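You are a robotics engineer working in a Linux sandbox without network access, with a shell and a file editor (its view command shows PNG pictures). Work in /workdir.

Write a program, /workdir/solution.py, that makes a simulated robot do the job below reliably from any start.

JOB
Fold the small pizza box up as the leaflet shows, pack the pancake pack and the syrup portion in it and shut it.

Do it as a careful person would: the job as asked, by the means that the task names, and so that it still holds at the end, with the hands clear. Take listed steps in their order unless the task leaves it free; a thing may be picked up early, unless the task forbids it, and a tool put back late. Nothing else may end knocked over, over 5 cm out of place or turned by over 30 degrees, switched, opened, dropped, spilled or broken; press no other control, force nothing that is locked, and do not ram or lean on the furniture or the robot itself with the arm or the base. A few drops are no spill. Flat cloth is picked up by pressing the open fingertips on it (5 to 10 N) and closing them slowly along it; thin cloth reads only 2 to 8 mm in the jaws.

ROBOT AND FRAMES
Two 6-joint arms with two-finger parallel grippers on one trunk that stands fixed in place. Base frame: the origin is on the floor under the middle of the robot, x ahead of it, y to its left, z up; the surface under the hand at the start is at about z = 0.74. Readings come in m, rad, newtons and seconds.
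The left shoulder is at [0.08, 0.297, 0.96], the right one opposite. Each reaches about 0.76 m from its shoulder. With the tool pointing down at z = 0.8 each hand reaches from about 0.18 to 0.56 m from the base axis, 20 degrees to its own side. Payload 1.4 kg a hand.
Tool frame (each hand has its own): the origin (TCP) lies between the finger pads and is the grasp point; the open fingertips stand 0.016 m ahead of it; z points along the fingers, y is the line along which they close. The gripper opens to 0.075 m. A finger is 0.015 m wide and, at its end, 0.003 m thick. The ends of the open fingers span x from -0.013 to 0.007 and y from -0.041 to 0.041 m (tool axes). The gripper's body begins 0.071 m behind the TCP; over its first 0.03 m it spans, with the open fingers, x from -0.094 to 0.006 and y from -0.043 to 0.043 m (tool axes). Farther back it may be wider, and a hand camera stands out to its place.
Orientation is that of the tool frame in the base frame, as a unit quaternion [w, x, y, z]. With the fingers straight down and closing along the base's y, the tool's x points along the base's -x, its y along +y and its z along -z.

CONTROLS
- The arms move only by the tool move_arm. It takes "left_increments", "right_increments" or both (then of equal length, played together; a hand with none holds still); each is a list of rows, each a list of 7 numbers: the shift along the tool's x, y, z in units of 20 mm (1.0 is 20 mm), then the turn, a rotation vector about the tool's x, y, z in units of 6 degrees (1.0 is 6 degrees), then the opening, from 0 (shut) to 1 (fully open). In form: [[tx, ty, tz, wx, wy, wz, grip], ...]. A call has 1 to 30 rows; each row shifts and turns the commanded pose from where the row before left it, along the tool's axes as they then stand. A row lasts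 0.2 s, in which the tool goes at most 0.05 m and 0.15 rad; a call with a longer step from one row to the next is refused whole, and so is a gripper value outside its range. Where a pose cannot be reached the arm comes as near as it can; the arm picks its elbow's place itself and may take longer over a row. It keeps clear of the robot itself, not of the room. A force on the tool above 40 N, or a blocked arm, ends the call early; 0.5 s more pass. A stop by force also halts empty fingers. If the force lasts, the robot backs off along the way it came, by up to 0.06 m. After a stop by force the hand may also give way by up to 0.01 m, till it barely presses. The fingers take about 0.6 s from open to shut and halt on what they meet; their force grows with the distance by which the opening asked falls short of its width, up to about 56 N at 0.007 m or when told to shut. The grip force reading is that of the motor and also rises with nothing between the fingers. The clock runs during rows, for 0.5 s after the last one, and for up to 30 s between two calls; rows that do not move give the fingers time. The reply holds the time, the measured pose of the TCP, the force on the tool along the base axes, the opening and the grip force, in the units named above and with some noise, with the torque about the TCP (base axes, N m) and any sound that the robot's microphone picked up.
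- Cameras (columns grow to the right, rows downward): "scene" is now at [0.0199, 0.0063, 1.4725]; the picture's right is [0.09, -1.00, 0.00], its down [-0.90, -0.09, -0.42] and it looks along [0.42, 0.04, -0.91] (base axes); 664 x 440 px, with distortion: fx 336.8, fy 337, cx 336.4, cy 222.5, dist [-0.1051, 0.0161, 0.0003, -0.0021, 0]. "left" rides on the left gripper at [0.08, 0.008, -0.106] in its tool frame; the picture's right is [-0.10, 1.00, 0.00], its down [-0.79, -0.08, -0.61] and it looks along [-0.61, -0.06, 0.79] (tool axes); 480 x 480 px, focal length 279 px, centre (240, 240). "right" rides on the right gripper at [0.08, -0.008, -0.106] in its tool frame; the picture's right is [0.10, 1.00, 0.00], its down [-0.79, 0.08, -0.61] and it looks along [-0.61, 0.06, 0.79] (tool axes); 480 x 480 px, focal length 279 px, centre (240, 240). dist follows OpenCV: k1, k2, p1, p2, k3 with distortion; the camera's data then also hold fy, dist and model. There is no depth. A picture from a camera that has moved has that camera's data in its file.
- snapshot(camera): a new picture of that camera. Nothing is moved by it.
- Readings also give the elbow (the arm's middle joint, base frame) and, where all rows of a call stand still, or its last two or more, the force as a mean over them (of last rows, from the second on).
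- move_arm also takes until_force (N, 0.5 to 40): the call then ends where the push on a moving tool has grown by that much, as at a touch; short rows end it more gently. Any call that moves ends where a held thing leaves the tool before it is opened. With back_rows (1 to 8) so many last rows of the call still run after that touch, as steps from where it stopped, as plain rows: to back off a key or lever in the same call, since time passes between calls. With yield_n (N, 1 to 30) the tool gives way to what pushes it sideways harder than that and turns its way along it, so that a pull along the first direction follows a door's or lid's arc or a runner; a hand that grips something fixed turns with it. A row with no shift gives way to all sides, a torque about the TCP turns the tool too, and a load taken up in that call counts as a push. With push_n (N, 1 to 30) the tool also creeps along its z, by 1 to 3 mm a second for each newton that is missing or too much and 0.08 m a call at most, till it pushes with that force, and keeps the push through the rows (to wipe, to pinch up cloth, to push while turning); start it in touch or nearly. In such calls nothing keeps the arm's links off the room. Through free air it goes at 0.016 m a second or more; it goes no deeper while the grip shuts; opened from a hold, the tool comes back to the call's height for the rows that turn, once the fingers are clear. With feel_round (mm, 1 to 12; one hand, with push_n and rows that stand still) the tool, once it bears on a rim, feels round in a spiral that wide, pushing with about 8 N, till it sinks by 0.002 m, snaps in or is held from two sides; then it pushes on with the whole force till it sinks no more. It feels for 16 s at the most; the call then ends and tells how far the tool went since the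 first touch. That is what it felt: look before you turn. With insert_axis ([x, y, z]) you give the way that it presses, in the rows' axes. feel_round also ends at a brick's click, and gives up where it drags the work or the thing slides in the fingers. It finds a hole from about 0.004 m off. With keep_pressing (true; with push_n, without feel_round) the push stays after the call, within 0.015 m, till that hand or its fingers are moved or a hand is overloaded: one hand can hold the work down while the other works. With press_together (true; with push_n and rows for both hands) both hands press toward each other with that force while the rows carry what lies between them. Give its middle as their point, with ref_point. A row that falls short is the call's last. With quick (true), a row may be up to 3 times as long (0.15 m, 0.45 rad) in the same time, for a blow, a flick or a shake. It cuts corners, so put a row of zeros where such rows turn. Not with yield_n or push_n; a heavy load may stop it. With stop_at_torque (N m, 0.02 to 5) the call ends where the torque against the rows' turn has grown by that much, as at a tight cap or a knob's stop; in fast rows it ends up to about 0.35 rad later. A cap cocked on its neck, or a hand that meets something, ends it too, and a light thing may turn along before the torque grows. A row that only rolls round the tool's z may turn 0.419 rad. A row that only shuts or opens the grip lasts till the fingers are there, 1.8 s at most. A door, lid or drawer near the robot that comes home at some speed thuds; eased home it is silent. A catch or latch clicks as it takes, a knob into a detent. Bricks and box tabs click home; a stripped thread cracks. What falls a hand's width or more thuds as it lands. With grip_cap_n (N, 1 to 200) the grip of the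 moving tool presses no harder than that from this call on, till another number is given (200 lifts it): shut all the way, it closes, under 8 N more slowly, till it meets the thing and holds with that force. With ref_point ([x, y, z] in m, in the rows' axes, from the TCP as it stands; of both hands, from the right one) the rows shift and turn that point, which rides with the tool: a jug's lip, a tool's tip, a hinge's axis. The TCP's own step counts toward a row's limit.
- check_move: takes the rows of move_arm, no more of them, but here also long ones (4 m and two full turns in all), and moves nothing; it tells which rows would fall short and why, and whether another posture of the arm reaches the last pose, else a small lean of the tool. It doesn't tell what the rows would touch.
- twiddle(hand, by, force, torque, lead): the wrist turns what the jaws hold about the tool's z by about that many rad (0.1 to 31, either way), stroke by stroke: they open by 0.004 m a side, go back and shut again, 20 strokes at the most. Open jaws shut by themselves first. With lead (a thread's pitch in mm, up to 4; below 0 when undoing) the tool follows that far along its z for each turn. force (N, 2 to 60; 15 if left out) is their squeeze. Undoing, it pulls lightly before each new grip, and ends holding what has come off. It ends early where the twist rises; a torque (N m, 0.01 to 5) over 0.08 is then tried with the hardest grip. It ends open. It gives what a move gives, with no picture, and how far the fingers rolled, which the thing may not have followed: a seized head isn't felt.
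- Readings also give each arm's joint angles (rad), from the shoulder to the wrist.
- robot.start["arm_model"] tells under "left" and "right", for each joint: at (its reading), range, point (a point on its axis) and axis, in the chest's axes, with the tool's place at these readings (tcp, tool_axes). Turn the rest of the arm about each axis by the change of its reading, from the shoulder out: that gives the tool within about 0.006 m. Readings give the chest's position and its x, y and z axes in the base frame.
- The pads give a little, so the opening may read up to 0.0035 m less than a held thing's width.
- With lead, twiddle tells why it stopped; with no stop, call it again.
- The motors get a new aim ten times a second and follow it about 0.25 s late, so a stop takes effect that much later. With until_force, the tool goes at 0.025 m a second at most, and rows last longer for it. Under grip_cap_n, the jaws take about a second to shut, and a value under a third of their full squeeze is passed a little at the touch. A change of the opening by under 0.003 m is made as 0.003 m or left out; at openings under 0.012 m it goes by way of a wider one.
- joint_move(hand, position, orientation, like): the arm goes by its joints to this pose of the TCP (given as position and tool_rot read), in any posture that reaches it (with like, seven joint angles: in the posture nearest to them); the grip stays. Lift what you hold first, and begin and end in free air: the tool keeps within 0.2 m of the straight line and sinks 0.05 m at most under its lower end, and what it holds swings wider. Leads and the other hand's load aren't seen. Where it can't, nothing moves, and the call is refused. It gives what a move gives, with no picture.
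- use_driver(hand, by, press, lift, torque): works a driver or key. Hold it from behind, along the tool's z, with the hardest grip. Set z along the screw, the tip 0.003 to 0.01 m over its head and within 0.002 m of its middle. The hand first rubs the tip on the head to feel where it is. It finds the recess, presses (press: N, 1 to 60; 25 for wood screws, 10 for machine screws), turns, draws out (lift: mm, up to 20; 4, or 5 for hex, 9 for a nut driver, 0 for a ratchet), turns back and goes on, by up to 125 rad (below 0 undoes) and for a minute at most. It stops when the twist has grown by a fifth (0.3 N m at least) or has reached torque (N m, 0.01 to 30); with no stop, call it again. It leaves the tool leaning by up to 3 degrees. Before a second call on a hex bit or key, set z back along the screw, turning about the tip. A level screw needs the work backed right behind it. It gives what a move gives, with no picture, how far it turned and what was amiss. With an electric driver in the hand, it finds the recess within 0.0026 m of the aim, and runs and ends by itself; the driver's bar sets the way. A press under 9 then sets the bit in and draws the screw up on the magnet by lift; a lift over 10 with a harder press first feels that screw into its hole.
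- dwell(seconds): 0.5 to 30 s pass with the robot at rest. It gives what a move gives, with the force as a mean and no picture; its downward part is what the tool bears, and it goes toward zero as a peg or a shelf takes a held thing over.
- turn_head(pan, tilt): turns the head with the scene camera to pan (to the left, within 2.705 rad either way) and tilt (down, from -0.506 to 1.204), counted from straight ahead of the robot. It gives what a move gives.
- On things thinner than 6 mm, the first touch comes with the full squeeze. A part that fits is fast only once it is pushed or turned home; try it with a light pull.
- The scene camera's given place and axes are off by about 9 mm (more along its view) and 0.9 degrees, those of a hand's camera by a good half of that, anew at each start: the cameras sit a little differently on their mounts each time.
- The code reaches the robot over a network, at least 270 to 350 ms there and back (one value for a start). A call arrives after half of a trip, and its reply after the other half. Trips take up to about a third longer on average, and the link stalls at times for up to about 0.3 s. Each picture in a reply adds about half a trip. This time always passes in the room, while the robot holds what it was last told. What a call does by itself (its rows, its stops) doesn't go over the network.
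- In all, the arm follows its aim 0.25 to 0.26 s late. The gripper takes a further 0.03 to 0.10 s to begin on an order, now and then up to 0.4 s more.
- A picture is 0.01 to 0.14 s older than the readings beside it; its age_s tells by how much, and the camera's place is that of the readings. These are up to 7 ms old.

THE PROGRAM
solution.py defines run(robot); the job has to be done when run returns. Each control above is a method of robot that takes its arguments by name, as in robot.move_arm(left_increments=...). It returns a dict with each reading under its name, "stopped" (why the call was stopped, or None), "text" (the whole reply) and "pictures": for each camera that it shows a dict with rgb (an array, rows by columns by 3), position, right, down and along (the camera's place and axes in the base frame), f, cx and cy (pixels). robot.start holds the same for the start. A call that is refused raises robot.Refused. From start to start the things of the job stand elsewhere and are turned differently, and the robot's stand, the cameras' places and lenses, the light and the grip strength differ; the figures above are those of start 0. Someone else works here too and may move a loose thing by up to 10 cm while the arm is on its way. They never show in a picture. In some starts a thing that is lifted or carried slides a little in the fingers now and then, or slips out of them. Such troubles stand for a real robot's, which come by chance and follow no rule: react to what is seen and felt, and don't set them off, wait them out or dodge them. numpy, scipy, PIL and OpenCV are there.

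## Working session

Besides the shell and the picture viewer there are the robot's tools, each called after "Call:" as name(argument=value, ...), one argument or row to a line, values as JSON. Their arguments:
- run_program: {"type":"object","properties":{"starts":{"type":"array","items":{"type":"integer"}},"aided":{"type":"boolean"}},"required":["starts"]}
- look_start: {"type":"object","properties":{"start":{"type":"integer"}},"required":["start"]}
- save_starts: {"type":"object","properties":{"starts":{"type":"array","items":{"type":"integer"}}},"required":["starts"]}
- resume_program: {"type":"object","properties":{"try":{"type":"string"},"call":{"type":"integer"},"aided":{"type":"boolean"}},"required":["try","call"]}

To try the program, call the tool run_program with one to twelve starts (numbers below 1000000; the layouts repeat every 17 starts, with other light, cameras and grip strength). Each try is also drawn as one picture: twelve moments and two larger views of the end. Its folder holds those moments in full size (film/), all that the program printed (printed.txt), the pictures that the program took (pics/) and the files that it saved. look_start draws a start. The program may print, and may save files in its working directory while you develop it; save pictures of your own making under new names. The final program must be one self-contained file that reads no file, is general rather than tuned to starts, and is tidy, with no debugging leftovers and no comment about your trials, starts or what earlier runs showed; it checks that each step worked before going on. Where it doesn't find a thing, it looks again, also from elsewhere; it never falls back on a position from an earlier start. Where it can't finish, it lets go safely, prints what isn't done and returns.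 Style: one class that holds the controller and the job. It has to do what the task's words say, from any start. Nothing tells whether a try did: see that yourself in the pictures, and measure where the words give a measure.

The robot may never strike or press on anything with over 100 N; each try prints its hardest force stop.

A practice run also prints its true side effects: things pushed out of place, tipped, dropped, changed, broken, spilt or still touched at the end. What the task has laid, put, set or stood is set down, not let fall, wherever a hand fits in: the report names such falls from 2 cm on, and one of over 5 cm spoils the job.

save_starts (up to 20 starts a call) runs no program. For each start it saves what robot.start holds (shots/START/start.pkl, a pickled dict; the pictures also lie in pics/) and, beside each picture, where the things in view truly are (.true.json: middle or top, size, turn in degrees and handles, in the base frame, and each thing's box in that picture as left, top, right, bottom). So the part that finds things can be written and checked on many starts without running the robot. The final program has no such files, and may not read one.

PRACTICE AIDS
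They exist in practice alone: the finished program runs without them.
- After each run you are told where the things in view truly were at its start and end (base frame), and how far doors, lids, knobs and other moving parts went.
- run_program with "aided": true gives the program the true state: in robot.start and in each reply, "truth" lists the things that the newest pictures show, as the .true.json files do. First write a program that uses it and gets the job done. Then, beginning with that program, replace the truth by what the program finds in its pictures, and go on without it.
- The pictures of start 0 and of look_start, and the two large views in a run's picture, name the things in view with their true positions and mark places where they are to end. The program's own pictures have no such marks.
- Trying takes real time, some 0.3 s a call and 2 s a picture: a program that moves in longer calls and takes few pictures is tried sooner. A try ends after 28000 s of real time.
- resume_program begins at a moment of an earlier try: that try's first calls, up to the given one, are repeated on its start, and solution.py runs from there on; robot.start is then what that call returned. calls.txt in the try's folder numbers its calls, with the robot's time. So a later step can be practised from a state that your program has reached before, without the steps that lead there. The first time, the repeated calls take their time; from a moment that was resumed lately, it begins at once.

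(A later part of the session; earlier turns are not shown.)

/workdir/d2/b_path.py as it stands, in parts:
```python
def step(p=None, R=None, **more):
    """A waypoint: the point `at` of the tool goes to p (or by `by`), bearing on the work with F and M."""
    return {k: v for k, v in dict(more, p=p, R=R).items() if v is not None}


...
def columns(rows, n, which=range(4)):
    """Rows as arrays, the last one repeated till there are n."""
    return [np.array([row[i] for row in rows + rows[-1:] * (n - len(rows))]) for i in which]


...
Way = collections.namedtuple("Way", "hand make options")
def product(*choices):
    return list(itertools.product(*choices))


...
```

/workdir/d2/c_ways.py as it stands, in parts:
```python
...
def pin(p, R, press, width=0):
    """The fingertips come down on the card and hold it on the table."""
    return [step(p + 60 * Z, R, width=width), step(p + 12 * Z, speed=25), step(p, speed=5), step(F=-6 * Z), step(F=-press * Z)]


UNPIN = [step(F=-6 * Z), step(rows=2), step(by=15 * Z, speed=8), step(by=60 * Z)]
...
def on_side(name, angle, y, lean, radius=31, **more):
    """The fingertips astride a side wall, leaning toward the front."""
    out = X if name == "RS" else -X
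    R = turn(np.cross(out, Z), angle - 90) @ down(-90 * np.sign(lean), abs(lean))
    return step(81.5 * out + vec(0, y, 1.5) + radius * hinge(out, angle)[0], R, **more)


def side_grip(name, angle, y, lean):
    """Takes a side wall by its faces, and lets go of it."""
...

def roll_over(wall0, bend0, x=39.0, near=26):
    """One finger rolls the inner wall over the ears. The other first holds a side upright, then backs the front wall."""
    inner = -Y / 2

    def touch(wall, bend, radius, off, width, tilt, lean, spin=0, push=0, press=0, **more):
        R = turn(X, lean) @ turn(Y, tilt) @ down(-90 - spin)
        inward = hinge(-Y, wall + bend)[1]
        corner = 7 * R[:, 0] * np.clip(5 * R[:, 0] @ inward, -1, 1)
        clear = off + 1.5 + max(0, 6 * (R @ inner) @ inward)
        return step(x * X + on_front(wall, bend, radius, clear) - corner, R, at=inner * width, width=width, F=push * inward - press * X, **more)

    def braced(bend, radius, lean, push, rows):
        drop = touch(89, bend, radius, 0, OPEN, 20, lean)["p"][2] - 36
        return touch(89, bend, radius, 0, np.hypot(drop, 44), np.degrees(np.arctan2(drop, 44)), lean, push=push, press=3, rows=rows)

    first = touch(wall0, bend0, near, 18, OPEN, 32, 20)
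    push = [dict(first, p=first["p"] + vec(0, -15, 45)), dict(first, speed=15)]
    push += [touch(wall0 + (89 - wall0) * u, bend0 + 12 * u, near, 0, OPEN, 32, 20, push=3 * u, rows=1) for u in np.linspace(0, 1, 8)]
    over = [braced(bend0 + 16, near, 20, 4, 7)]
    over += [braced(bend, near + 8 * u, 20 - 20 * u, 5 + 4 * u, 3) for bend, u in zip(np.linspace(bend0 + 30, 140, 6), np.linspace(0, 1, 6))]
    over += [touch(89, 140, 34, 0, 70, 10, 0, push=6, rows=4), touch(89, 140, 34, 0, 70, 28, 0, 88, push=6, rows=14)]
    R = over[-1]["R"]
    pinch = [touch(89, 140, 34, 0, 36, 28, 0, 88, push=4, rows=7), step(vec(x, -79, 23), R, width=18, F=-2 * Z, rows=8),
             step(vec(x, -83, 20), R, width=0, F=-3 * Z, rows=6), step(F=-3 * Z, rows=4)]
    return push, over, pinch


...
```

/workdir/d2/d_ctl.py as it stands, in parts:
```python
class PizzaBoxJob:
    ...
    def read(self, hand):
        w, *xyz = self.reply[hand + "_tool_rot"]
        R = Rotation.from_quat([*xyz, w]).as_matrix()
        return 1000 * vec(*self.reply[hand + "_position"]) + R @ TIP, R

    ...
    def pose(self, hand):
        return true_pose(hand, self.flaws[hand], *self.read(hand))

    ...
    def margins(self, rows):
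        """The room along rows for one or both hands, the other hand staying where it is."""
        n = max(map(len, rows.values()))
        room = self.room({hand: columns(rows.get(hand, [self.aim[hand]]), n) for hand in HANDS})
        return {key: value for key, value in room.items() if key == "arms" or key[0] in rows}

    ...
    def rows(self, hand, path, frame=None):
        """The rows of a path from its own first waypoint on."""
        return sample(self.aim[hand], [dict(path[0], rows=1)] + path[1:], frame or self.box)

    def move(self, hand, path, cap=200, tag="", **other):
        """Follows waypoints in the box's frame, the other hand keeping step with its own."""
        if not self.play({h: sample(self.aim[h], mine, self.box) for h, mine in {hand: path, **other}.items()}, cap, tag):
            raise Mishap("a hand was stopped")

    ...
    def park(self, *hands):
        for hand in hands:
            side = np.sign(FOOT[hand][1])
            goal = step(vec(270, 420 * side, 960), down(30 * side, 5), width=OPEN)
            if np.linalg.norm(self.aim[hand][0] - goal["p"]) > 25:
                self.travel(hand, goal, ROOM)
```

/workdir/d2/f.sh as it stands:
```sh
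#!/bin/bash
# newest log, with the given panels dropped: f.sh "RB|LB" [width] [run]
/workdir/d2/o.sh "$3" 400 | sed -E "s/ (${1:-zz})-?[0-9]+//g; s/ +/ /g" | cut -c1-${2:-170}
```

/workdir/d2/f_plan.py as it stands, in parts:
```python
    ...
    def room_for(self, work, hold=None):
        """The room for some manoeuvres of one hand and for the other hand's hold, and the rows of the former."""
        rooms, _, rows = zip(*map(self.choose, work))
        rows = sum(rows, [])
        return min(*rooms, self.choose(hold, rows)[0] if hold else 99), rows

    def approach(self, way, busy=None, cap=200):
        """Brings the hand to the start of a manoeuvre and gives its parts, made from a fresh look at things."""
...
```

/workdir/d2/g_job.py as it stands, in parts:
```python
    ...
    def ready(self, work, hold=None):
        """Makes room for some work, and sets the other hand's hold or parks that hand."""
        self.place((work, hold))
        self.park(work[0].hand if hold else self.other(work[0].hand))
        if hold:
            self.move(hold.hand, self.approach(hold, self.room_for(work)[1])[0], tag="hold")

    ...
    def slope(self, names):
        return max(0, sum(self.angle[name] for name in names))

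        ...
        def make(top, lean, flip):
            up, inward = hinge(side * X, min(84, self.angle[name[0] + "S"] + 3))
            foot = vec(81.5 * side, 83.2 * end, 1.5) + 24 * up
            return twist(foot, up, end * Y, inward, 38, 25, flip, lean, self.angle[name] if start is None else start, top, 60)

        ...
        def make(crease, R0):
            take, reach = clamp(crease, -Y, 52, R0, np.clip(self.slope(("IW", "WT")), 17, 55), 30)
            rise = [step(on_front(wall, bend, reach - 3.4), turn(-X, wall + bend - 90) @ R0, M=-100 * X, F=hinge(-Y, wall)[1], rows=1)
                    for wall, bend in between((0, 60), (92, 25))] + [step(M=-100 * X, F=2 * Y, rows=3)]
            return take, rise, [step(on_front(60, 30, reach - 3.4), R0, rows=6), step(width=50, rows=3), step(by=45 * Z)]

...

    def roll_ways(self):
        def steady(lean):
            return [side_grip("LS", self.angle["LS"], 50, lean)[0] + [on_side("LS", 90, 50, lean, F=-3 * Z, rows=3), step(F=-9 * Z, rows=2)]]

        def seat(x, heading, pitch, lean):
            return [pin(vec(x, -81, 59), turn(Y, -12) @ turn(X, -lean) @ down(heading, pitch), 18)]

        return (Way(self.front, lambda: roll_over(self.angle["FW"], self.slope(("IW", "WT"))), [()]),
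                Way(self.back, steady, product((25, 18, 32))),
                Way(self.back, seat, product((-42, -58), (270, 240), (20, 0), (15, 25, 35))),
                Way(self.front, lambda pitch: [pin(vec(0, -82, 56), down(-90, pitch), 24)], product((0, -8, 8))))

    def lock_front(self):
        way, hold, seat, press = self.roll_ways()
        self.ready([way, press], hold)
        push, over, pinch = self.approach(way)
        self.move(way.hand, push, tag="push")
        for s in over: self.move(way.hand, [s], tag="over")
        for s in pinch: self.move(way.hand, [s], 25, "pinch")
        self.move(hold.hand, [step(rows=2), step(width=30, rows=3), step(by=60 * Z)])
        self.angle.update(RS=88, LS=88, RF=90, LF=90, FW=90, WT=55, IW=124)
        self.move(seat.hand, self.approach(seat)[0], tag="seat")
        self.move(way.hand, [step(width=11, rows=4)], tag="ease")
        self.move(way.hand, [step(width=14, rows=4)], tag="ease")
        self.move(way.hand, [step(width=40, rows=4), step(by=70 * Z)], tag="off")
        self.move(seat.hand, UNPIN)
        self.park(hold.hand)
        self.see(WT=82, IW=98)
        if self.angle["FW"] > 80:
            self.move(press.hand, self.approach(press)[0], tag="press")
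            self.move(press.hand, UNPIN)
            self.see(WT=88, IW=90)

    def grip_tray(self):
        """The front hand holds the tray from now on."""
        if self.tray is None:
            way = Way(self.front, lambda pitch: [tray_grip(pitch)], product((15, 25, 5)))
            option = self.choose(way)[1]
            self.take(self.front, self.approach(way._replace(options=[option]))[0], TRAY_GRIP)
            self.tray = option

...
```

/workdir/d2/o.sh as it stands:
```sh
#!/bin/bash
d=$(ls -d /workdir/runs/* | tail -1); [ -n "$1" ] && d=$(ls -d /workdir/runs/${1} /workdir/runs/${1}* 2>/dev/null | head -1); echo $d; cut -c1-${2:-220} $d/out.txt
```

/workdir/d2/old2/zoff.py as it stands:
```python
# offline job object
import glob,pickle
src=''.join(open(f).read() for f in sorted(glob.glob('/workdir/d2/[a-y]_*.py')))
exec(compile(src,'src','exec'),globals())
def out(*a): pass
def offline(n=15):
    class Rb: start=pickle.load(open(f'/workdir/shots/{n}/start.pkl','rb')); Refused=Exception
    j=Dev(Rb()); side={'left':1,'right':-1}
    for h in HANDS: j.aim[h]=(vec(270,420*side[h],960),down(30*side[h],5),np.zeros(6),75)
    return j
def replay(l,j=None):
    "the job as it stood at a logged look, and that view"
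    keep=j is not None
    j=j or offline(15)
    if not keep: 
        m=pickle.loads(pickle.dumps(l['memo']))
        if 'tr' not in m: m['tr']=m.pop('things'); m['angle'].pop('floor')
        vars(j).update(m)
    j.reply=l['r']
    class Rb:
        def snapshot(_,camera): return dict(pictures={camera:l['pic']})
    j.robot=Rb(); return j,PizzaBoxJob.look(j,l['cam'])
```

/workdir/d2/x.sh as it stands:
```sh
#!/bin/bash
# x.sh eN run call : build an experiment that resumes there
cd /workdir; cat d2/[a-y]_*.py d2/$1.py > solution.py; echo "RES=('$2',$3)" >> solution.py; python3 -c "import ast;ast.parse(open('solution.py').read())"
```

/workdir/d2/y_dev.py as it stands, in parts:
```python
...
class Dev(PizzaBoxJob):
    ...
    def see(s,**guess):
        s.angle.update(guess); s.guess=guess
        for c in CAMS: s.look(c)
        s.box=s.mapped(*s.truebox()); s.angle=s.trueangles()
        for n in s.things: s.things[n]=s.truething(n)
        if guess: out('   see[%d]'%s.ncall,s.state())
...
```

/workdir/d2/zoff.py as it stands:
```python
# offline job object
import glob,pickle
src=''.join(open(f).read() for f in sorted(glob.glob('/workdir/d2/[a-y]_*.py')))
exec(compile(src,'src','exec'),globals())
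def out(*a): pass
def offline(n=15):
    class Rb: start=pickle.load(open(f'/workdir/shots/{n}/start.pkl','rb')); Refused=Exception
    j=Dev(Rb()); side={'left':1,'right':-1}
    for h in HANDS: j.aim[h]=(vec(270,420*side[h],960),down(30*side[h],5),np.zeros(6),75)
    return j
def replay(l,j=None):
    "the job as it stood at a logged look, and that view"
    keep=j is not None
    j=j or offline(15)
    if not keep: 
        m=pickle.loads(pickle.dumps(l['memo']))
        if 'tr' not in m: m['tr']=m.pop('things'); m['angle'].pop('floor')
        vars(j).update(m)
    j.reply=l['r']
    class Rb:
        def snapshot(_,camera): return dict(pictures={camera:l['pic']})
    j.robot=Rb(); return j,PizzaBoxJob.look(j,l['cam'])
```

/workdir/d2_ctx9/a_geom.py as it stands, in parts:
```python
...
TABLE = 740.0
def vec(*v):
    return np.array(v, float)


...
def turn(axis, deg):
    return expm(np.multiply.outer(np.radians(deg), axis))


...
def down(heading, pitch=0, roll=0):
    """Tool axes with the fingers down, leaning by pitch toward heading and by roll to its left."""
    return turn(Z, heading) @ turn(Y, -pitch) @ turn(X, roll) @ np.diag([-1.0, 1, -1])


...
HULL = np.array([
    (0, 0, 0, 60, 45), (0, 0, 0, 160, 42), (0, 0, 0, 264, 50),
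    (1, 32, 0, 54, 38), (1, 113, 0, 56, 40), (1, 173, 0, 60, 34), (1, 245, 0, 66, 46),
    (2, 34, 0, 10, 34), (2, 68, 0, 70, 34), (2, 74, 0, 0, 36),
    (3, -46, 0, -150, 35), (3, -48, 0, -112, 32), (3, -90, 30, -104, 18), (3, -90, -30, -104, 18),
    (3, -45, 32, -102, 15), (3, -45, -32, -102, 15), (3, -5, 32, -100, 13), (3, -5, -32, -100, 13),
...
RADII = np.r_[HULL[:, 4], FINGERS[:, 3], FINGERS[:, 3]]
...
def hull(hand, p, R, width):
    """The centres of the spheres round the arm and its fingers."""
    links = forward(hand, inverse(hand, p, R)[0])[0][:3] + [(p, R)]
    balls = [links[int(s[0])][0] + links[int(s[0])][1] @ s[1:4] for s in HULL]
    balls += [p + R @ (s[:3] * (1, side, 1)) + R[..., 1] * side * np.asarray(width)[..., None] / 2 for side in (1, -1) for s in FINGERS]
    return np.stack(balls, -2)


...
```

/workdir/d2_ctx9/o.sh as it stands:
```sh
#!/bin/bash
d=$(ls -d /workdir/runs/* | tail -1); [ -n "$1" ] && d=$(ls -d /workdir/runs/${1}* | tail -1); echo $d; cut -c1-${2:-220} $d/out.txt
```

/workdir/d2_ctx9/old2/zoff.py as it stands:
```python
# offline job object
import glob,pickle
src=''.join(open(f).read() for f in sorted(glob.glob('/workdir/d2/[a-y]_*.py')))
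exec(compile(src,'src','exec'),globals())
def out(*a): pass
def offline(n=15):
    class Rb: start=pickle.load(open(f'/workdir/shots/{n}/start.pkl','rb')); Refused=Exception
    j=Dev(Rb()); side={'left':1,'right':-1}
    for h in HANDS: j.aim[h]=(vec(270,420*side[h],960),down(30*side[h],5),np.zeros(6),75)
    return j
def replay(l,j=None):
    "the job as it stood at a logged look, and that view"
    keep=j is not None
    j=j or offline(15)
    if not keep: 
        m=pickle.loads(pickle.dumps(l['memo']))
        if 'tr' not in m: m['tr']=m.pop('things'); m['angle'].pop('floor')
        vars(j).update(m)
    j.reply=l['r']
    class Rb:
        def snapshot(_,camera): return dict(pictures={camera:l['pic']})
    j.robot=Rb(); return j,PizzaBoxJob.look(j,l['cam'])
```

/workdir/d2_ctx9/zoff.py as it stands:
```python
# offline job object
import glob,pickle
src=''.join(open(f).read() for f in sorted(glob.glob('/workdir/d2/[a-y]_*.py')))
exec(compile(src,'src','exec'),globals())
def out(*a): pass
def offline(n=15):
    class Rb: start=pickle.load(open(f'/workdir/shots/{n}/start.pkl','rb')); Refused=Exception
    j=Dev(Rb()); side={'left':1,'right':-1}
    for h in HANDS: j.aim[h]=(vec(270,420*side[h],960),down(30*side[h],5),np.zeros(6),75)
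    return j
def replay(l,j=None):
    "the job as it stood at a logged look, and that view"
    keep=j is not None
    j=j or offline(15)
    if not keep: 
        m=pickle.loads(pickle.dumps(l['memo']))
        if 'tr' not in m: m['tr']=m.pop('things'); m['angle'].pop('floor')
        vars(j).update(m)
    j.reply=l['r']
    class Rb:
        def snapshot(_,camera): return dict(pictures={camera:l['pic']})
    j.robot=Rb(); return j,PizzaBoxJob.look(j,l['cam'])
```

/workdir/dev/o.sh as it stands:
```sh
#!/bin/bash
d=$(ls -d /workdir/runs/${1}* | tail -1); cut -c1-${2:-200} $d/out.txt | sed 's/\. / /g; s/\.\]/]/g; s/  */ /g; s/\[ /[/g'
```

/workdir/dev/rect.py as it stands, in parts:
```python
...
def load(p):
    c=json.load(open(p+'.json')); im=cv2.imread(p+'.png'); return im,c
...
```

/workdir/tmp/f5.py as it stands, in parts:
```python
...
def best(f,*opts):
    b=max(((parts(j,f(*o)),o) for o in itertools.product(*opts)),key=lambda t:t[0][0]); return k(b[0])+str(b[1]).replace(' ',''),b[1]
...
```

Call:
resume_program(
  try="096_start15",
  call=232,
  aided=true,
)

```text
start 15: the program ran to its end; ended at 620 s after 35 calls; force stops 0; side effects: none; picture: runs/098_start15/film.png
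truly, at the start (base frame, m): small pizza box middle [0.366, 0.077, 0.741], turned -177.0 degrees; pancake pack middle [0.451, 0.386, 0.751], turned 76.0 degrees; small pizza box inside top [0.366, 0.075, 0.743], turned -177.0 degrees; syrup portion middle [0.339, -0.407, 0.749], turned 131.0 degrees; small pizza box lid flap middle [0.384, -0.244, 0.741], turned to 0.0 degrees (shut 90.0, open 0.0); small pizza box right lid wing middle [0.282, -0.151, 0.741], turned to 0.0 degrees (shut 90.0, open 0.0); small pizza box inner wall middle [0.356, 0.246, 0.741], turned to -0.0 degrees (shut 90.0, open 0.0); small pizza box wall top middle [0.358, 0.218, 0.741], turned to -0.0 degrees (shut 90.0, open 0.0); small pizza box lid middle [0.378, -0.142, 0.741], turned to 0.0 degrees (shut 90.0, open 0.0); small pizza box right front ear middle [0.252, 0.183, 0.741], turned to -0.0 degrees (shut 90.0, open 0.0); small pizza box front wall middle [0.359, 0.189, 0.741], turned to -0.0 degrees (shut 90.0, open 0.0); small pizza box left lid wing middle [0.475, -0.14, 0.741], turned to 0.0 degrees (shut 90.0, open 0.0)
truly, at the end (base frame, m): small pizza box middle [0.421, 0.025, 0.742], turned 158.0 degrees; small pizza box inside top [0.42, 0.023, 0.743], turned 158.0 degrees; syrup portion middle [0.339, -0.407, 0.749], turned 131.0 degrees; small pizza box lid flap middle [0.301, -0.273, 0.742], turned to 0.0 degrees (shut 90.0, open 0.0); small pizza box lid middle [0.339, -0.178, 0.741], turned to 0.0 degrees (shut 90.0, open 0.0); small pizza box left lid wing middle [0.428, -0.218, 0.742], turned to 0.2 degrees (shut 90.0, open 0.0); small pizza box right front ear middle [0.399, 0.132, 0.773], turned to 75.6 degrees (shut 90.0, open 0.0); small pizza box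 wall top middle [0.466, 0.135, 0.784], turned to 40.1 degrees (shut 90.0, open 0.0); small pizza box inner wall middle [0.457, 0.115, 0.799], turned to 61.9 degrees (shut 90.0, open 0.0); small pizza box front wall middle [0.46, 0.12, 0.761], turned to 50.5 degrees (shut 90.0, open 0.0); small pizza box left back ear middle [0.444, -0.089, 0.772], turned to 60.3 degrees (shut 90.0, open 0.0); small pizza box back wall middle [0.379, -0.079, 0.741], turned to -0.0 degrees (shut 90.0, open 0.0)
truly, parts that move: small pizza box lid flap turns from 90 (shut) to 0 (open) degrees: 0 at the start, 0 to 0 on the way, 0 at the end; small pizza box right lid wing turns from 90 (shut) to 0 (open) degrees: 0 at the start, 0 to 0.1 on the way, 0.1 at the end; small pizza box inner wall turns from 90 (shut) to 0 (open) degrees: -0 at the start, -0 to 110.9 on the way, 61.9 at the end; small pizza box wall top turns from 90 (shut) to 0 (open) degrees: -0 at the start, -0 to 76.9 on the way, 40.1 at the end; small pizza box lid turns from 90 (shut) to 0 (open) degrees: 0 at the start, -0.2 to 0 on the way, 0 at the end; small pizza box right front ear turns from 90 (shut) to 0 (open) degrees: -0 at the start, -0 to 94.8 on the way, 75.6 at the end; small pizza box front wall turns from 90 (shut) to 0 (open) degrees: -0 at the start, -0.4 to 90.5 on the way, 50.5 at the end; small pizza box left lid wing turns from 90 (shut) to 0 (open) degrees: 0 at the start, 0 to 0.2 on the way, 0.2 at the end
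```

```bash
cd /workdir; d2/f.sh "RB|LB"
```

```text
/workdir/runs/098_start15
hold[236] r[-82 52 33] e[0 2 0] F[-2 -1 -10] w2/58 | box[397 2] y155 RS66 LS89 RF68 LF85 FW39 IW22 
push[239] l[76 -71 56] e[6 2 -4] F[1 1 0] w75/0 | box[397 2] y155 RS65 LS89 RF95 LF90 FW90 WT5 IW28 
over[240] l[64 -67 57] e[3 4 -2] F[-2 3 -3] w61/0 | box[396 2] y155 RS84 LS89 RF90 LF90 FW90 WT6 IW31 
over[241] l[63 -64 54] e[2 2 -2] F[-2 1 -3] w58/0 | box[396 2] y155 RS86 LS89 RF90 LF90 FW90 WT10 IW39 
over[242] l[64 -60 49] e[3 -2 -5] F[-1 4 -4] w55/0 | box[397 2] y155 RS88 LS89 RF90 LF90 FW90 WT21 IW50 
over[243] l[62 -59 47] e[1 -11 -3] F[-5 3 -8] w51/0 | box[397 1] y155 RS88 LS89 RF90 LF90 FW90 WT37 IW48 
over[244] l[60 -58 44] e[-1 -11 -2] F[-5 1 -8] w47/1 | box[397 1] y155 RS91 LS89 RF90 LF90 FW90 WT62 IW45 
over[245] l[59 -61 43] e[-2 -11 3] F[-5 -2 -9] w44/0 | box[397 1] y155 RS92 LS90 RF90 LF90 FW90 WT69 IW56 
over[246] l[54 -65 35] e[-7 -10 0] F[-2 -5 -6] w44/1 | box[400 3] y154 RS92 LS90 RF90 LF89 FW87 WT74 IW72 
over[247] l[81 -58 24] e[7 -3 -4] F[1 -4 -3] w70/0 | box[400 3] y154 RS90 LS90 RF89 LF89 FW87 WT74 IW70 
over[248] l[53 -107 25] e[19 -9 -12] F[-3 -4 -2] w70/2 r[-2 -4 1] | box[402 4] y153 RS90 LS90 RF90 LF89 FW88 WT74 IW80 
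pinch[249] l[50 -91 28] e[17 -11 -9] F[-2 0 -2] w36/1 r[-2 -4 1] | box[403 5] y153 RS89 LS90 RF89 LF89 FW87 WT72 IW80 
pinch[250] l[47 -85 22] e[8 -6 -1] F[-1 0 -4] w18/2 | box[403 4] y153 RS88 LS90 RF90 LF90 FW89 WT77 IW90 
pinch[251] l[47 -88 22] e[8 -5 2] F[-1 2 -9] w9/21 | box[403 3] y153 RS88 LS90 RF90 LF90 FW90 WT69 IW111 
pinch[252] l[47 -88 22] e[8 -5 2] F[-2 1 -8] w9/20 | box[403 3] y153 RS88 LS90 RF90 LF90 FW90 WT69 IW111 
seat[256] r[-38 -46 2] e[4 35 -57] F[1 3 -6] r[10 0 -1] | box[408 2] y155 RS88 LS88 RF90 LF90 FW90 WT69 IW111 
ease[257] l[54 -80 19] e[5 -2 -1] F[-1 0 -2] w11/2 | box[408 1] y156 RS88 LS88 RF90 LF90 FW90 WT68 IW109 
ease[258] l[54 -79 19] e[5 -1 -1] F[0 0 -1] w14/1 | box[408 1] y156 RS88 LS88 RF90 LF90 FW89 WT67 IW106 
off[259] l[49 -77 87] e[1 0 -3] F[0 0 2] w40/0 | box[408 1] y156 RS87 LS87 RF89 LF89 FW88 WT58 IW91 
 see[262] box[421 25] y158 RS75 LS75 RF76 LF76 FW50 WT40 IW62
END robot 606 s, real 60 s, cpu 4 s, calls 262
```

```bash
cd /workdir; cat > tmp/t1.py <<'E'
exec(open('/workdir/d2/zoff.py').read())
j=offline(15); j.leaflet=None; j.things={}
for box in ((393,38,156),(400,70,170),(400,0,180),(370,0,160),(370,-40,160),(400,0,200)):
  j.box=vec(*box[:2],TABLE),turn(Z,box[2]); best=[]
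  for xp,pp in product((45,),(28,)):
    pinch=j.rows('left',[step(vec(xp,-83,22),down(180,pp),width=10)])
    for x,h,pi,ro in product((-30,-45,-60),(225,245,270,295,315,90,120),(0,10),(-30,-20,-10,0,10,20,30)):
        r=j.rows('right',[step(vec(x,-82,56),down(h,pi,ro),width=0,F=-18*Z)])
        room=j.room({'left':columns(pinch,0),'right':columns(r,0)}); room={k:v for k,v in room.items() if k[0]!='left'}
        best.append((round(min(room.values())),min(room,key=room.get)[1],x,h,pi,ro))
  best.sort(key=lambda b:-b[0]); print(box,best[:5])
E
python3 tmp/t1.py
```

```text
(393, 38, 156) [(15, 'r', -30, 225, 10, 30), (8, 'reach', -45, 225, 10, 30), (1, 'reach', -30, 225, 10, 20), (-17, 'joints', -60, 120, 0, 10), (-18, 'reach', -60, 225, 10, 30)]
(400, 70, 170) [(-15, 'r', -30, 120, 0, 20), (-15, 'r', -45, 120, 0, 10), (-15, 'r', -60, 120, 0, 20), (-16, 'r', -45, 120, 0, 20), (-20, 'r', -60, 120, 10, 20)]
(400, 0, 180) [(-2, 'r', -60, 120, 0, 10), (-5, 'reach', -30, 225, 10, 10), (-5, 'r', -60, 120, 10, 10), (-6, 'reach', -45, 120, 0, 0), (-9, 'r', -30, 245, 10, 0)]
(370, 0, 160) [(34, 'r', -60, 225, 10, 20), (31, 'strain', -60, 225, 10, 30), (30, 'r', -45, 225, 10, 30), (20, 'r', -45, 225, 10, 20), (19, 'r', -60, 225, 10, 10)]
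(370, -40, 160) [(38, 'strain', -60, 225, 10, 30), (34, 'reach', -45, 225, 0, 30), (34, 'r', -60, 225, 10, 20), (30, 'r', -30, 225, 0, 30), (30, 'r', -45, 225, 10, 30)]
(400, 0, 200) [(7, 'r', -60, 90, 0, 0), (3, 'r', -30, 225, 10, 10), (-1, 'r', -45, 120, 10, 0), (-2, 'r', -60, 120, 0, 10), (-3, 'r', -60, 245, 10, -10)]
```

```bash
cd /workdir; python3 - <<'E'
s=open('d2/g_job.py').read()
s=s.replace('''        def seat(x, heading, pitch, lean):
            return [pin(vec(x, -81, 59), turn(Y, -12) @ turn(X, -lean) @ down(heading, pitch), 18)]

''','')
s=s.replace("Way(self.back, seat, product((-42, -58), (270, 240), (20, 0), (15, 25, 35))),",
"Way(self.back, lambda x, *R: [pin(vec(x, -81, 57), down(*R), 18)], product((-55, -42), (230, 220), (8,), (22, 30))),")
s=s.replace("self.ready([way, press], hold)","self.ready([way, press, seat], hold)")
s=s.replace('''        self.move(seat.hand, self.approach(seat)[0], tag="seat")
        self.move(way.hand, [step(width=11, rows=4)], tag="ease")
        self.move(way.hand, [step(width=14, rows=4)], tag="ease")
''','''        self.move(way.hand, [step(rows=3)], 10, tag="ease")
        path = self.approach(seat)[0]
        self.move(seat.hand, path[:-1], tag="seat")
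        for f in (12, 18, 22): self.move(seat.hand, [step(F=-f * Z)], tag="seat")
''')
open('d2/g_job.py','w').write(s)
s=open('d2/f_plan.py').read()
s=s.replace('''        rows = sum(rows, [])
''','''        rows = sum((part for way, part in zip(work, rows) if way.hand == work[0].hand), [])
''')
open('d2/f_plan.py','w').write(s)
E
d2/x.sh e3 096_start15 232
```

```text
(no output)
```

Call:
resume_program(
  try="096_start15",
  call=232,
  aided=true,
)

```text
start 15: the program ran to its end; ended at 627 s after 35 calls; force stops 0; side effects: none; picture: runs/099_start15/film.png
truly, at the start (base frame, m): small pizza box middle [0.366, 0.077, 0.741], turned -177.0 degrees; pancake pack middle [0.451, 0.386, 0.751], turned 76.0 degrees; small pizza box inside top [0.366, 0.075, 0.743], turned -177.0 degrees; syrup portion middle [0.339, -0.407, 0.749], turned 131.0 degrees; small pizza box lid flap middle [0.384, -0.244, 0.741], turned to 0.0 degrees (shut 90.0, open 0.0); small pizza box right lid wing middle [0.282, -0.151, 0.741], turned to 0.0 degrees (shut 90.0, open 0.0); small pizza box inner wall middle [0.356, 0.246, 0.741], turned to -0.0 degrees (shut 90.0, open 0.0); small pizza box wall top middle [0.358, 0.218, 0.741], turned to -0.0 degrees (shut 90.0, open 0.0); small pizza box lid middle [0.378, -0.142, 0.741], turned to 0.0 degrees (shut 90.0, open 0.0); small pizza box right front ear middle [0.252, 0.183, 0.741], turned to -0.0 degrees (shut 90.0, open 0.0); small pizza box front wall middle [0.359, 0.189, 0.741], turned to -0.0 degrees (shut 90.0, open 0.0); small pizza box left lid wing middle [0.475, -0.14, 0.741], turned to 0.0 degrees (shut 90.0, open 0.0)
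truly, at the end (base frame, m): small pizza box middle [0.417, -0.055, 0.741], turned 158.0 degrees; small pizza box inside top [0.417, -0.057, 0.743], turned 158.0 degrees; syrup portion middle [0.37, -0.437, 0.749], turned 113.0 degrees; small pizza box lid flap middle [0.299, -0.354, 0.742], turned to 0.0 degrees (shut 90.0, open 0.0); small pizza box lid middle [0.336, -0.259, 0.741], turned to 0.0 degrees (shut 90.0, open 0.0); small pizza box right lid wing middle [0.245, -0.226, 0.742], turned to 0.1 degrees (shut 90.0, open 0.0); small pizza box left lid wing middle [0.425, -0.298, 0.742], turned to 0.2 degrees (shut 90.0, open 0.0); small pizza box back wall middle [0.376, -0.159, 0.741], turned to -0.0 degrees (shut 90.0, open 0.0); small pizza box left back ear middle [0.44, -0.169, 0.772], turned to 60.3 degrees (shut 90.0, open 0.0); small pizza box right front ear middle [0.395, 0.051, 0.773], turned to 76.4 degrees (shut 90.0, open 0.0)
truly, parts that move: small pizza box lid flap turns from 90 (shut) to 0 (open) degrees: 0 at the start, 0 to 0 on the way, 0 at the end; small pizza box right lid wing turns from 90 (shut) to 0 (open) degrees: 0 at the start, 0 to 0.1 on the way, 0.1 at the end; small pizza box inner wall turns from 90 (shut) to 0 (open) degrees: -0 at the start, -0 to 87.1 on the way, 50.3 at the end; small pizza box wall top turns from 90 (shut) to 0 (open) degrees: -0 at the start, -0 to 96.2 on the way, 51.3 at the end; small pizza box lid turns from 90 (shut) to 0 (open) degrees: 0 at the start, -0.1 to 0 on the way, 0 at the end; small pizza box right front ear turns from 90 (shut) to 0 (open) degrees: -0 at the start, -0 to 95 on the way, 76.4 at the end; small pizza box front wall turns from 90 (shut) to 0 (open) degrees: -0 at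 the start, -0 to 90.5 on the way, 50.8 at the end; small pizza box left lid wing turns from 90 (shut) to 0 (open) degrees: 0 at the start, 0 to 0.2 on the way, 0.2 at the end
```

```bash
cd /workdir; d2/f.sh "RB|LB|RF|LF"
```

```text
/workdir/runs/099_start15
 # place -35 -> 14 cost 1 [ 0 -2 0]
drag[236] r[94 8 31] e[-1 -2 1] F[0 0 -1] w2/58 | box[396 2] y156 RS65 LS66 FW43 IW22 
slide[237] r[92 9 31] e[-2 -1 1] F[-1 1 -3] w2/58 | box[396 -50] y156 RS65 LS66 FW43 IW22 
 see[239] box[396 -50] y156 RS65 LS66 FW43 IW22
hold[242] r[-82 53 32] e[0 3 -1] F[0 -1 -12] w2/58 | box[397 -50] y156 RS65 LS89 FW39 IW22 
push[245] l[77 -71 56] e[6 1 -4] F[0 2 -1] w75/0 | box[397 -50] y156 RS64 LS90 FW90 WT5 IW28 
over[246] l[65 -68 56] e[4 3 -2] F[-1 2 -2] w61/1 | box[397 -50] y156 RS83 LS90 FW90 WT7 IW32 
over[247] l[64 -65 54] e[3 1 -2] F[-3 1 -3] w58/0 | box[397 -50] y156 RS85 LS90 FW90 WT11 IW39 
over[248] l[64 -61 49] e[3 -3 -4] F[-3 3 -5] w55/0 | box[397 -50] y156 RS87 LS90 FW90 WT21 IW49 
over[249] l[63 -60 47] e[2 -11 -3] F[-5 3 -8] w53/0 | box[397 -50] y156 RS90 LS90 FW90 WT37 IW45 
over[250] l[61 -61 43] e[0 -14 -2] F[-5 0 -10] w48/0 | box[397 -50] y156 RS88 LS90 FW90 WT68 IW43 
over[251] l[59 -63 39] e[-2 -13 -1] F[-3 -1 -7] w45/0 r[-3 0 2] | box[397 -50] y156 RS91 LS90 FW87 WT89 IW46 
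over[252] l[54 -66 33] e[-7 -10 -3] F[-2 -5 -4] w45/0 | box[401 -48] y154 RS91 LS90 FW88 WT90 IW54 
over[253] l[82 -60 22] e[9 -5 -6] F[2 -3 -3] w70/0 | box[401 -47] y154 RS91 LS90 FW88 WT90 IW53 
over[254] l[55 -109 25] e[21 -12 -13] F[-1 -3 -3] w70/1 r[-3 -4 1] | box[403 -47] y153 RS90 LS90 FW89 WT96 IW56 
pinch[255] l[51 -93 29] e[17 -12 -9] F[0 -2 -1] w36/1 r[-2 -4 1] | box[404 -46] y153 RS90 LS90 FW88 WT96 IW53 
pinch[256] l[50 -87 27] e[11 -8 4] F[-3 1 -9] w20/13 r[-2 -3 0] | box[404 -46] y153 RS90 LS90 FW90 WT93 IW68 
pinch[257] l[50 -87 27] e[11 -4 7] F[-5 2 -13] w18/21 | box[405 -46] y153 RS89 LS90 FW90 WT88 IW72 
pinch[258] l[50 -87 27] e[11 -4 7] F[-3 2 -12] w18/20 | box[405 -46] y153 RS89 LS90 FW90 WT88 IW73 
ease[260] l[38 -81 28] e[-1 2 8] F[-1 0 -2] w15/8 | box[416 -58] y155 RS88 LS88 FW89 WT80 IW87 
 # choose -19
 File "solution.py", line 1481, in experiment
 j.resume(*RES); j.lock_front()
 ~~~~~~~~~~~~^^
 File "solution.py", line 1268, in lock_front
 path = self.approach(seat)[0]
 ~~~~~~~~~~~~~^^^^^^
 File "solution.py", line 1019, in approach
 raise Mishap("there is no room")
<run_path>.Mishap: there is no room

END robot 609 s, real 60 s, cpu 7 s, calls 262
```

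```bash
cd /workdir; cat > tmp/t2.py <<'E'
exec(open('/workdir/d2/zoff.py').read())
L=pickle.load(open('/workdir/runs/099_start15/log.pkl','rb')); j=offline(15); l=[l for l in L if l['n']<=260][-1]; vars(j).update(l['memo']); j.reply=l['r']
seat=j.roll_ways()[2]
for o in seat.options+[(-62,225,10,30),(-62,215,10,30),(-62,205,10,30),(-62,235,10,35),(-62,225,15,35)]:
    rows=j.rows('right',seat.make(*o)[0]); m=j.margins({'right':rows}); m2=j.margins({'right':rows[-1:]})
    print(o,{k if k=='arms' else k[1]:int(v) for k,v in m.items() if v<25},int(m2['arms']))
rows=j.rows('right',seat.make(-55,220,8,30)[0])
a=hull('left',*j.aim['left'][:2],0)[:len(HULL)]
for r in (rows[0],rows[-1]):
    b=hull('right',*r[:2],0)[:len(HULL)]; g=np.linalg.norm(a[:,None]-b,axis=-1)-RADII[:len(HULL)]-RADII[:len(HULL),None]
    i,k=np.unravel_index(g.argmin(),g.shape); print(HULL[i],HULL[k],g.min())
E
python3 tmp/t2.py
```

```text
(-55, 230, 8, 22) {'reach': -74, 'joints': -2, 'force': 5} 27
(-55, 230, 8, 30) {'reach': -75, 'joints': -2, 'force': 5} 37
(-55, 220, 8, 22) {'reach': -24, 'joints': 6, 'force': 14} 25
(-55, 220, 8, 30) {'reach': -7, 'joints': 10, 'force': 18} 33
(-42, 230, 8, 22) {'reach': -49, 'joints': -2, 'force': 5, 'arms': 15} 15
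(-42, 230, 8, 30) {'reach': -48, 'joints': -1, 'force': 6, 'arms': 24} 24
(-42, 220, 8, 22) {'reach': 0, 'joints': 11, 'force': 19, 'arms': 13} 13
(-42, 220, 8, 30) {'reach': 19, 'arms': 20} 20
(-62, 225, 10, 30) {'reach': -32, 'joints': 8, 'force': 16} 40
(-62, 215, 10, 30) {} 35
(-62, 205, 10, 30) {'strain': 20} 31
(-62, 235, 10, 35) {'reach': -110, 'joints': -7, 'force': 0} 51
(-62, 225, 15, 35) {} 41
[ 2. 68.  0. 70. 34.] [   3.   -5.   32. -100.   13.] 46.20741356848512
[   3.  -90.  -30. -104.   18.] [   3.   -5.   32. -100.   13.] 38.848439411959305
```

```bash
cd /workdir; python3 - <<'E'
s=open('d2/g_job.py').read()
s=s.replace("Way(self.back, lambda x, *R: [pin(vec(x, -81, 57), down(*R), 18)], product((-55, -42), (230, 220), (8,), (22, 30))),",
"Way(self.back, lambda heading, x: [pin(vec(x, -81, 57), down(heading, 10, 27), 18)], product((235, 225, 215, 205), (-55, -42))),")
s=s.replace('''        for s in pinch: self.move(way.hand, [s], 25, "pinch")''','''        for s in pinch: self.move(way.hand, [s], tag="pinch")''')
open('d2/g_job.py','w').write(s)
s=open('d2/c_ways.py').read()
s=s.replace("x=39.0, near=26","x=39.0, near=33").replace("braced(bend, near + 8 * u, 20 - 20 * u, 5 + 4 * u, 3)","braced(bend, near + 3 * u, 20 - 20 * u, 5 + 4 * u, 3)")
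open('d2/c_ways.py','w').write(s)
E
d2/x.sh e3 096_start15 232
```

```text
(no output)
```

Call:
resume_program(
  try="096_start15",
  call=232,
  aided=true,
)

```text
start 15: the program ran to its end; ended at 625 s after 38 calls; force stops 0; side effects: none; picture: runs/100_start15/film.png
truly, at the start (base frame, m): small pizza box middle [0.366, 0.077, 0.741], turned -177.0 degrees; pancake pack middle [0.451, 0.386, 0.751], turned 76.0 degrees; small pizza box inside top [0.366, 0.075, 0.743], turned -177.0 degrees; syrup portion middle [0.339, -0.407, 0.749], turned 131.0 degrees; small pizza box lid flap middle [0.384, -0.244, 0.741], turned to 0.0 degrees (shut 90.0, open 0.0); small pizza box right lid wing middle [0.282, -0.151, 0.741], turned to 0.0 degrees (shut 90.0, open 0.0); small pizza box inner wall middle [0.356, 0.246, 0.741], turned to -0.0 degrees (shut 90.0, open 0.0); small pizza box wall top middle [0.358, 0.218, 0.741], turned to -0.0 degrees (shut 90.0, open 0.0); small pizza box lid middle [0.378, -0.142, 0.741], turned to 0.0 degrees (shut 90.0, open 0.0); small pizza box right front ear middle [0.252, 0.183, 0.741], turned to -0.0 degrees (shut 90.0, open 0.0); small pizza box front wall middle [0.359, 0.189, 0.741], turned to -0.0 degrees (shut 90.0, open 0.0); small pizza box left lid wing middle [0.475, -0.14, 0.741], turned to 0.0 degrees (shut 90.0, open 0.0)
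truly, at the end (base frame, m): small pizza box middle [0.432, 0.02, 0.742], turned 157.0 degrees; small pizza box inside top [0.432, 0.018, 0.743], turned 157.0 degrees; syrup portion middle [0.339, -0.407, 0.749], turned 131.0 degrees; small pizza box lid flap middle [0.307, -0.276, 0.742], turned to 0.0 degrees (shut 90.0, open 0.0); small pizza box lid middle [0.347, -0.182, 0.741], turned to 0.0 degrees (shut 90.0, open 0.0); small pizza box left lid wing middle [0.435, -0.223, 0.742], turned to 0.2 degrees (shut 90.0, open 0.0); small pizza box right front ear middle [0.412, 0.126, 0.773], turned to 76.8 degrees (shut 90.0, open 0.0); small pizza box wall top middle [0.478, 0.13, 0.784], turned to 42.3 degrees (shut 90.0, open 0.0); small pizza box inner wall middle [0.47, 0.108, 0.799], turned to 61.5 degrees (shut 90.0, open 0.0); small pizza box left back ear middle [0.453, -0.094, 0.772], turned to 60.3 degrees (shut 90.0, open 0.0); small pizza box back wall middle [0.389, -0.083, 0.741], turned to -0.0 degrees (shut 90.0, open 0.0); small pizza box front wall middle [0.472, 0.115, 0.761], turned to 50.6 degrees (shut 90.0, open 0.0)
truly, parts that move: small pizza box lid flap turns from 90 (shut) to 0 (open) degrees: 0 at the start, 0 to 0 on the way, 0 at the end; small pizza box right lid wing turns from 90 (shut) to 0 (open) degrees: 0 at the start, 0 to 0.1 on the way, 0.1 at the end; small pizza box inner wall turns from 90 (shut) to 0 (open) degrees: -0 at the start, -0 to 112.8 on the way, 61.5 at the end; small pizza box wall top turns from 90 (shut) to 0 (open) degrees: -0 at the start, -0 to 80.3 on the way, 42.3 at the end; small pizza box lid turns from 90 (shut) to 0 (open) degrees: 0 at the start, -0.1 to 0.1 on the way, 0 at the end; small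 pizza box right front ear turns from 90 (shut) to 0 (open) degrees: -0 at the start, -0 to 95.3 on the way, 76.8 at the end; small pizza box front wall turns from 90 (shut) to 0 (open) degrees: -0 at the start, -0 to 90.5 on the way, 50.6 at the end; small pizza box left lid wing turns from 90 (shut) to 0 (open) degrees: 0 at the start, 0 to 0.2 on the way, 0.2 at the end
```

```bash
cd /workdir; d2/f.sh "RB|LB|RF|LF"
```

```text
/workdir/runs/100_start15
hold[236] r[-82 51 35] e[-1 1 2] F[-1 -2 -10] w2/58 | box[397 1] y155 RS66 LS89 FW39 IW22 
push[239] l[77 -66 62] e[6 2 -4] F[0 2 -1] w75/0 | box[397 1] y155 RS65 LS89 FW90 WT6 IW30 
over[240] l[64 -60 58] e[3 5 -3] F[-2 2 -3] w65/1 | box[397 1] y155 RS83 LS89 FW90 WT8 IW35 
over[241] l[63 -56 56] e[2 4 -3] F[-1 1 -2] w61/0 | box[397 1] y155 RS87 LS89 FW90 WT12 IW42 
over[242] l[64 -54 50] e[3 -2 -4] F[-2 3 -4] w56/0 | box[397 1] y155 RS88 LS89 FW90 WT18 IW55 
over[243] l[63 -51 44] e[2 -7 -6] F[-3 2 -5] w53/1 | box[397 1] y155 RS87 LS89 FW90 WT41 IW54 
over[244] l[63 -54 39] e[2 -10 -5] F[-2 0 -6] w47/1 | box[397 1] y155 RS88 LS89 FW90 WT62 IW55 
over[245] l[60 -58 33] e[-1 -10 -6] F[-2 -4 -4] w44/0 | box[398 1] y155 RS89 LS89 FW86 WT80 IW57 
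over[246] l[53 -66 31] e[-8 -12 -4] F[-4 -4 -4] w44/0 r[-3 2 1] | box[405 5] y153 RS89 LS90 FW87 WT80 IW65 
over[247] l[81 -62 22] e[8 -7 -6] F[1 -4 -3] w70/0 | box[405 5] y153 RS89 LS90 FW87 WT80 IW64 
over[248] l[55 -108 25] e[21 -10 -13] F[-1 -3 0] w70/2 r[-2 -5 1] | box[405 5] y153 RS89 LS90 FW88 WT80 IW70 
pinch[249] l[51 -94 27] e[17 -14 -10] F[0 0 -1] w36/1 r[-2 -4 1] | box[406 6] y152 RS88 LS90 FW88 WT80 IW72 
pinch[250] l[50 -88 25] e[11 -9 2] F[-3 2 -9] w17/8 r[-2 -3 0] | box[406 6] y153 RS88 LS90 FW90 WT77 IW89 
pinch[251] l[50 -88 24] e[11 -5 4] F[-5 3 -10] w9/58 | box[406 2] y154 RS88 LS91 FW90 WT68 IW112 
pinch[252] l[50 -88 25] e[11 -5 5] F[-5 1 -12] w9/58 | box[406 2] y154 RS88 LS91 FW90 WT68 IW112 
ease[254] l[40 -85 25] e[1 -2 5] F[-3 1 -1] w9/11 | box[419 -4] y157 RS88 LS90 FW90 WT67 IW113 
 # choose 5
seat[258] r[-42 -67 30] e[0 14 -27] F[0 0 1] r[4 0 -1] | box[419 -5] y157 RS88 LS90 FW90 WT67 IW113 
seat[259] r[-38 -54 9] e[4 27 -48] F[-2 -2 -3] r[7 0 0] | box[419 -5] y157 RS88 LS88 FW90 WT67 IW113 
seat[260] r[-38 -51 6] e[4 30 -51] F[-4 -3 -9] r[9 1 0] | box[419 -5] y157 RS88 LS88 FW90 WT67 IW113 
 tight {'r strain': -9}
seat[261] r[-37 -49 5] e[5 32 -52] F[-2 1 -13] r[10 2 0] | box[419 -5] y157 RS88 LS88 FW90 WT67 IW113 
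off[262] l[60 -81 88] e[2 -1 -2] F[-2 0 0] w40/0 | box[419 -4] y156 RS87 LS87 FW88 WT59 IW90 
 tight {'r reach': -6}
 tight {'r reach': -6}
 see[265] box[432 20] y157 RS77 LS77 FW51 WT42 IW62
END robot 611 s, real 63 s, cpu 3 s, calls 265
```

```bash
cd /workdir; python3 - <<'E'
s=open('d2/g_job.py').read()
a=s.index("    def roll_ways(self):"); b=s.index("    def grip_tray(self):")
s=s[:a]+'''    def seating(self, y=-84.5):
        return Way(self.back, lambda heading, x: [pin(vec(x, y, 57), down(heading, 7, 27), 8)], product((240, 230, 220), (-55, -42)))

    def roll_ways(self):
        def steady(lean):
            return [side_grip("LS", self.angle["LS"], 50, lean)[0] + [on_side("LS", 90, 50, lean, F=-3 * Z, rows=3), step(F=-9 * Z, rows=2)]]

        return (Way(self.front, lambda: roll_over(self.angle["FW"], self.slope(("IW", "WT"))), [()]),
                Way(self.back, steady, product((25, 18, 32))),
                Way(self.front, lambda pitch: [pin(vec(0, -82, 56), down(-90, pitch), 24)], product((0, -8, 8))))

    def seat_tabs(self):
        """While the front hand pinches the front wall, the other presses on its top till the tabs click home."""
        y = -84.5
        for _ in range(5):
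            self.move(self.back, self.approach(self.seating(y))[0], tag="seat")
            for force in (14, 19, 23):
                place = (self.pose(self.back)[0] - self.box[0]) @ self.box[1]
                if place[2] > 44 and "click" not in self.reply.get("heard", ""):
                    self.move(self.back, [step(F=-force * Z), step(F=-force * Z, rows=2)], tag="seat")
            clicked = "click" in self.reply.get("heard", "")
            self.move(self.back, UNPIN)
            if clicked:
                return
            y -= 3.5 * np.sign(place[1] - y) * (place[2] <= 44)

    def lock_front(self):
        way, hold, press = self.roll_ways()
        self.ready([way, press, self.seating()], hold)
        push, over, pinch = self.approach(way)
        self.move(way.hand, push, tag="push")
        self.move(way.hand, over[:7], tag="over")
        self.move(way.hand, over[7:], tag="over")
        self.move(way.hand, pinch, tag="pinch")
        self.move(hold.hand, [step(rows=2), step(width=30, rows=3), step(by=60 * Z)])
        self.angle.update(RS=88, LS=88, RF=90, LF=90, FW=90, WT=65, IW=114)
        self.move(way.hand, [step(rows=3)], 10, tag="ease")
        self.seat_tabs()
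        self.move(way.hand, [step(width=40, rows=4), step(by=70 * Z)], tag="off")
        self.park(hold.hand)
        self.see(WT=82, IW=98)
        if self.angle["FW"] > 80:
            self.move(press.hand, self.approach(press)[0], tag="press")
            self.move(press.hand, UNPIN)
            self.see(WT=88, IW=90)

'''+s[b:]
open('d2/g_job.py','w').write(s)
E
d2/x.sh e3 096_start15 232
```

```text
(no output)
```

Call:
resume_program(
  try="096_start15",
  call=232,
  aided=true,
)

```text
start 15: the program ran to its end; ended at 624 s after 28 calls; force stops 0; side effects: none; picture: runs/101_start15/film.png
truly, at the start (base frame, m): small pizza box middle [0.366, 0.077, 0.741], turned -177.0 degrees; pancake pack middle [0.451, 0.386, 0.751], turned 76.0 degrees; small pizza box inside top [0.366, 0.075, 0.743], turned -177.0 degrees; syrup portion middle [0.339, -0.407, 0.749], turned 131.0 degrees; small pizza box lid flap middle [0.384, -0.244, 0.741], turned to 0.0 degrees (shut 90.0, open 0.0); small pizza box right lid wing middle [0.282, -0.151, 0.741], turned to 0.0 degrees (shut 90.0, open 0.0); small pizza box inner wall middle [0.356, 0.246, 0.741], turned to -0.0 degrees (shut 90.0, open 0.0); small pizza box wall top middle [0.358, 0.218, 0.741], turned to -0.0 degrees (shut 90.0, open 0.0); small pizza box lid middle [0.378, -0.142, 0.741], turned to 0.0 degrees (shut 90.0, open 0.0); small pizza box right front ear middle [0.252, 0.183, 0.741], turned to -0.0 degrees (shut 90.0, open 0.0); small pizza box front wall middle [0.359, 0.189, 0.741], turned to -0.0 degrees (shut 90.0, open 0.0); small pizza box left lid wing middle [0.475, -0.14, 0.741], turned to 0.0 degrees (shut 90.0, open 0.0)
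truly, at the end (base frame, m): small pizza box middle [0.406, -0.011, 0.742], turned 155.0 degrees; small pizza box inside top [0.405, -0.012, 0.743], turned 155.0 degrees; syrup portion middle [0.339, -0.407, 0.749], turned 131.0 degrees; small pizza box lid flap middle [0.268, -0.301, 0.742], turned to 0.0 degrees (shut 90.0, open 0.0); small pizza box left lid wing middle [0.398, -0.254, 0.742], turned to 0.2 degrees (shut 90.0, open 0.0); small pizza box lid middle [0.312, -0.209, 0.741], turned to 0.1 degrees (shut 90.0, open 0.0); small pizza box left back ear middle [0.416, -0.123, 0.768], turned to 60.3 degrees (shut 90.0, open 0.0); small pizza box back wall middle [0.358, -0.112, 0.742], turned to -0.2 degrees (shut 90.0, open 0.0); small pizza box right front ear middle [0.394, 0.087, 0.768], turned to 89.6 degrees (shut 90.0, open 0.0); small pizza box wall top middle [0.442, 0.064, 0.794], turned to 69.8 degrees (shut 90.0, open 0.0)
truly, parts that move: small pizza box lid flap turns from 90 (shut) to 0 (open) degrees: 0 at the start, 0 to 0 on the way, 0 at the end; small pizza box right lid wing turns from 90 (shut) to 0 (open) degrees: 0 at the start, 0 to 0.1 on the way, 0.1 at the end; small pizza box inner wall turns from 90 (shut) to 0 (open) degrees: -0 at the start, -0 to 108.3 on the way, 108.2 at the end; small pizza box wall top turns from 90 (shut) to 0 (open) degrees: -0 at the start, -0 to 86.5 on the way, 69.8 at the end; small pizza box lid turns from 90 (shut) to 0 (open) degrees: 0 at the start, -0.1 to 0.1 on the way, 0.1 at the end; small pizza box right front ear turns from 90 (shut) to 0 (open) degrees: -0 at the start, -0 to 95.5 on the way, 89.6 at the end; small pizza box front wall turns from 90 (shut) to 0 (open) degrees: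 -0 at the start, -0 to 90.5 on the way, 89.8 at the end; small pizza box left lid wing turns from 90 (shut) to 0 (open) degrees: 0 at the start, 0 to 0.2 on the way, 0.2 at the end
```

```bash
cd /workdir; d2/f.sh "RB|LB|RF|LF"
```

```text
/workdir/runs/101_start15
 # place -65 -> 6 cost 2 [ 1 -3 -1]
drag[236] r[94 8 31] e[0 -2 2] F[0 0 -1] w2/58 | box[396 1] y156 RS65 LS66 FW43 IW22 
slide[237] r[93 7 31] e[-1 -3 1] F[-1 1 -4] w2/58 | box[417 -72] y148 RS66 LS66 FW43 IW22 
 see[239] box[417 -72] y148 RS65 LS66 FW43 IW22
 # place 0 -> 7 cost 4 [-2 2 1]
drag[241] r[94 8 31] e[-1 -2 1] F[1 -1 -2] w2/58 | box[417 -72] y148 RS65 LS66 FW43 IW22 
slide[242] r[91 7 31] e[-4 -3 1] F[1 1 -4] w2/58 | box[382 -23] y156 RS64 LS66 FW43 IW22 
 see[244] box[382 -23] y156 RS64 LS66 FW43 IW22
hold[247] r[-82 52 33] e[0 2 0] F[-1 -2 -12] w2/58 | box[382 -23] y156 RS64 LS89 FW39 IW22 
push[250] l[77 -66 63] e[6 2 -3] F[0 2 -2] w75/0 | box[382 -23] y156 RS64 LS89 FW90 WT6 IW30 
over[251] l[54 -65 31] e[-7 -11 -3] F[-3 -4 -4] w45/0 | box[388 -20] y154 RS89 LS90 FW88 WT86 IW59 
over[252] l[55 -107 25] e[21 -10 -12] F[0 -4 1] w70/2 r[-2 -4 1] | box[389 -20] y154 RS89 LS90 FW88 WT86 IW64 
pinch[253] l[51 -91 29] e[12 -8 9] F[-1 -1 -1] w18/5 r[-2 -3 1] | box[391 -17] y153 RS89 LS90 FW90 WT84 IW79 stopped in row 12 (left hand): the held thing left the tool; 
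 File "solution.py", line 1496, in experiment
 j.resume(*RES); j.lock_front()
 ~~~~~~~~~~~~^^
 File "solution.py", line 1282, in lock_front
 self.move(way.hand, pinch, tag="pinch")
 ~~~~~~~~~^^^^^^^^^^^^^^^^^^^^^^^^^^^^^^
 File "solution.py", line 759, in move
 raise Mishap("a hand was stopped")
<run_path>.Mishap: a hand was stopped

END robot 603 s, real 58 s, cpu 7 s, calls 253
```

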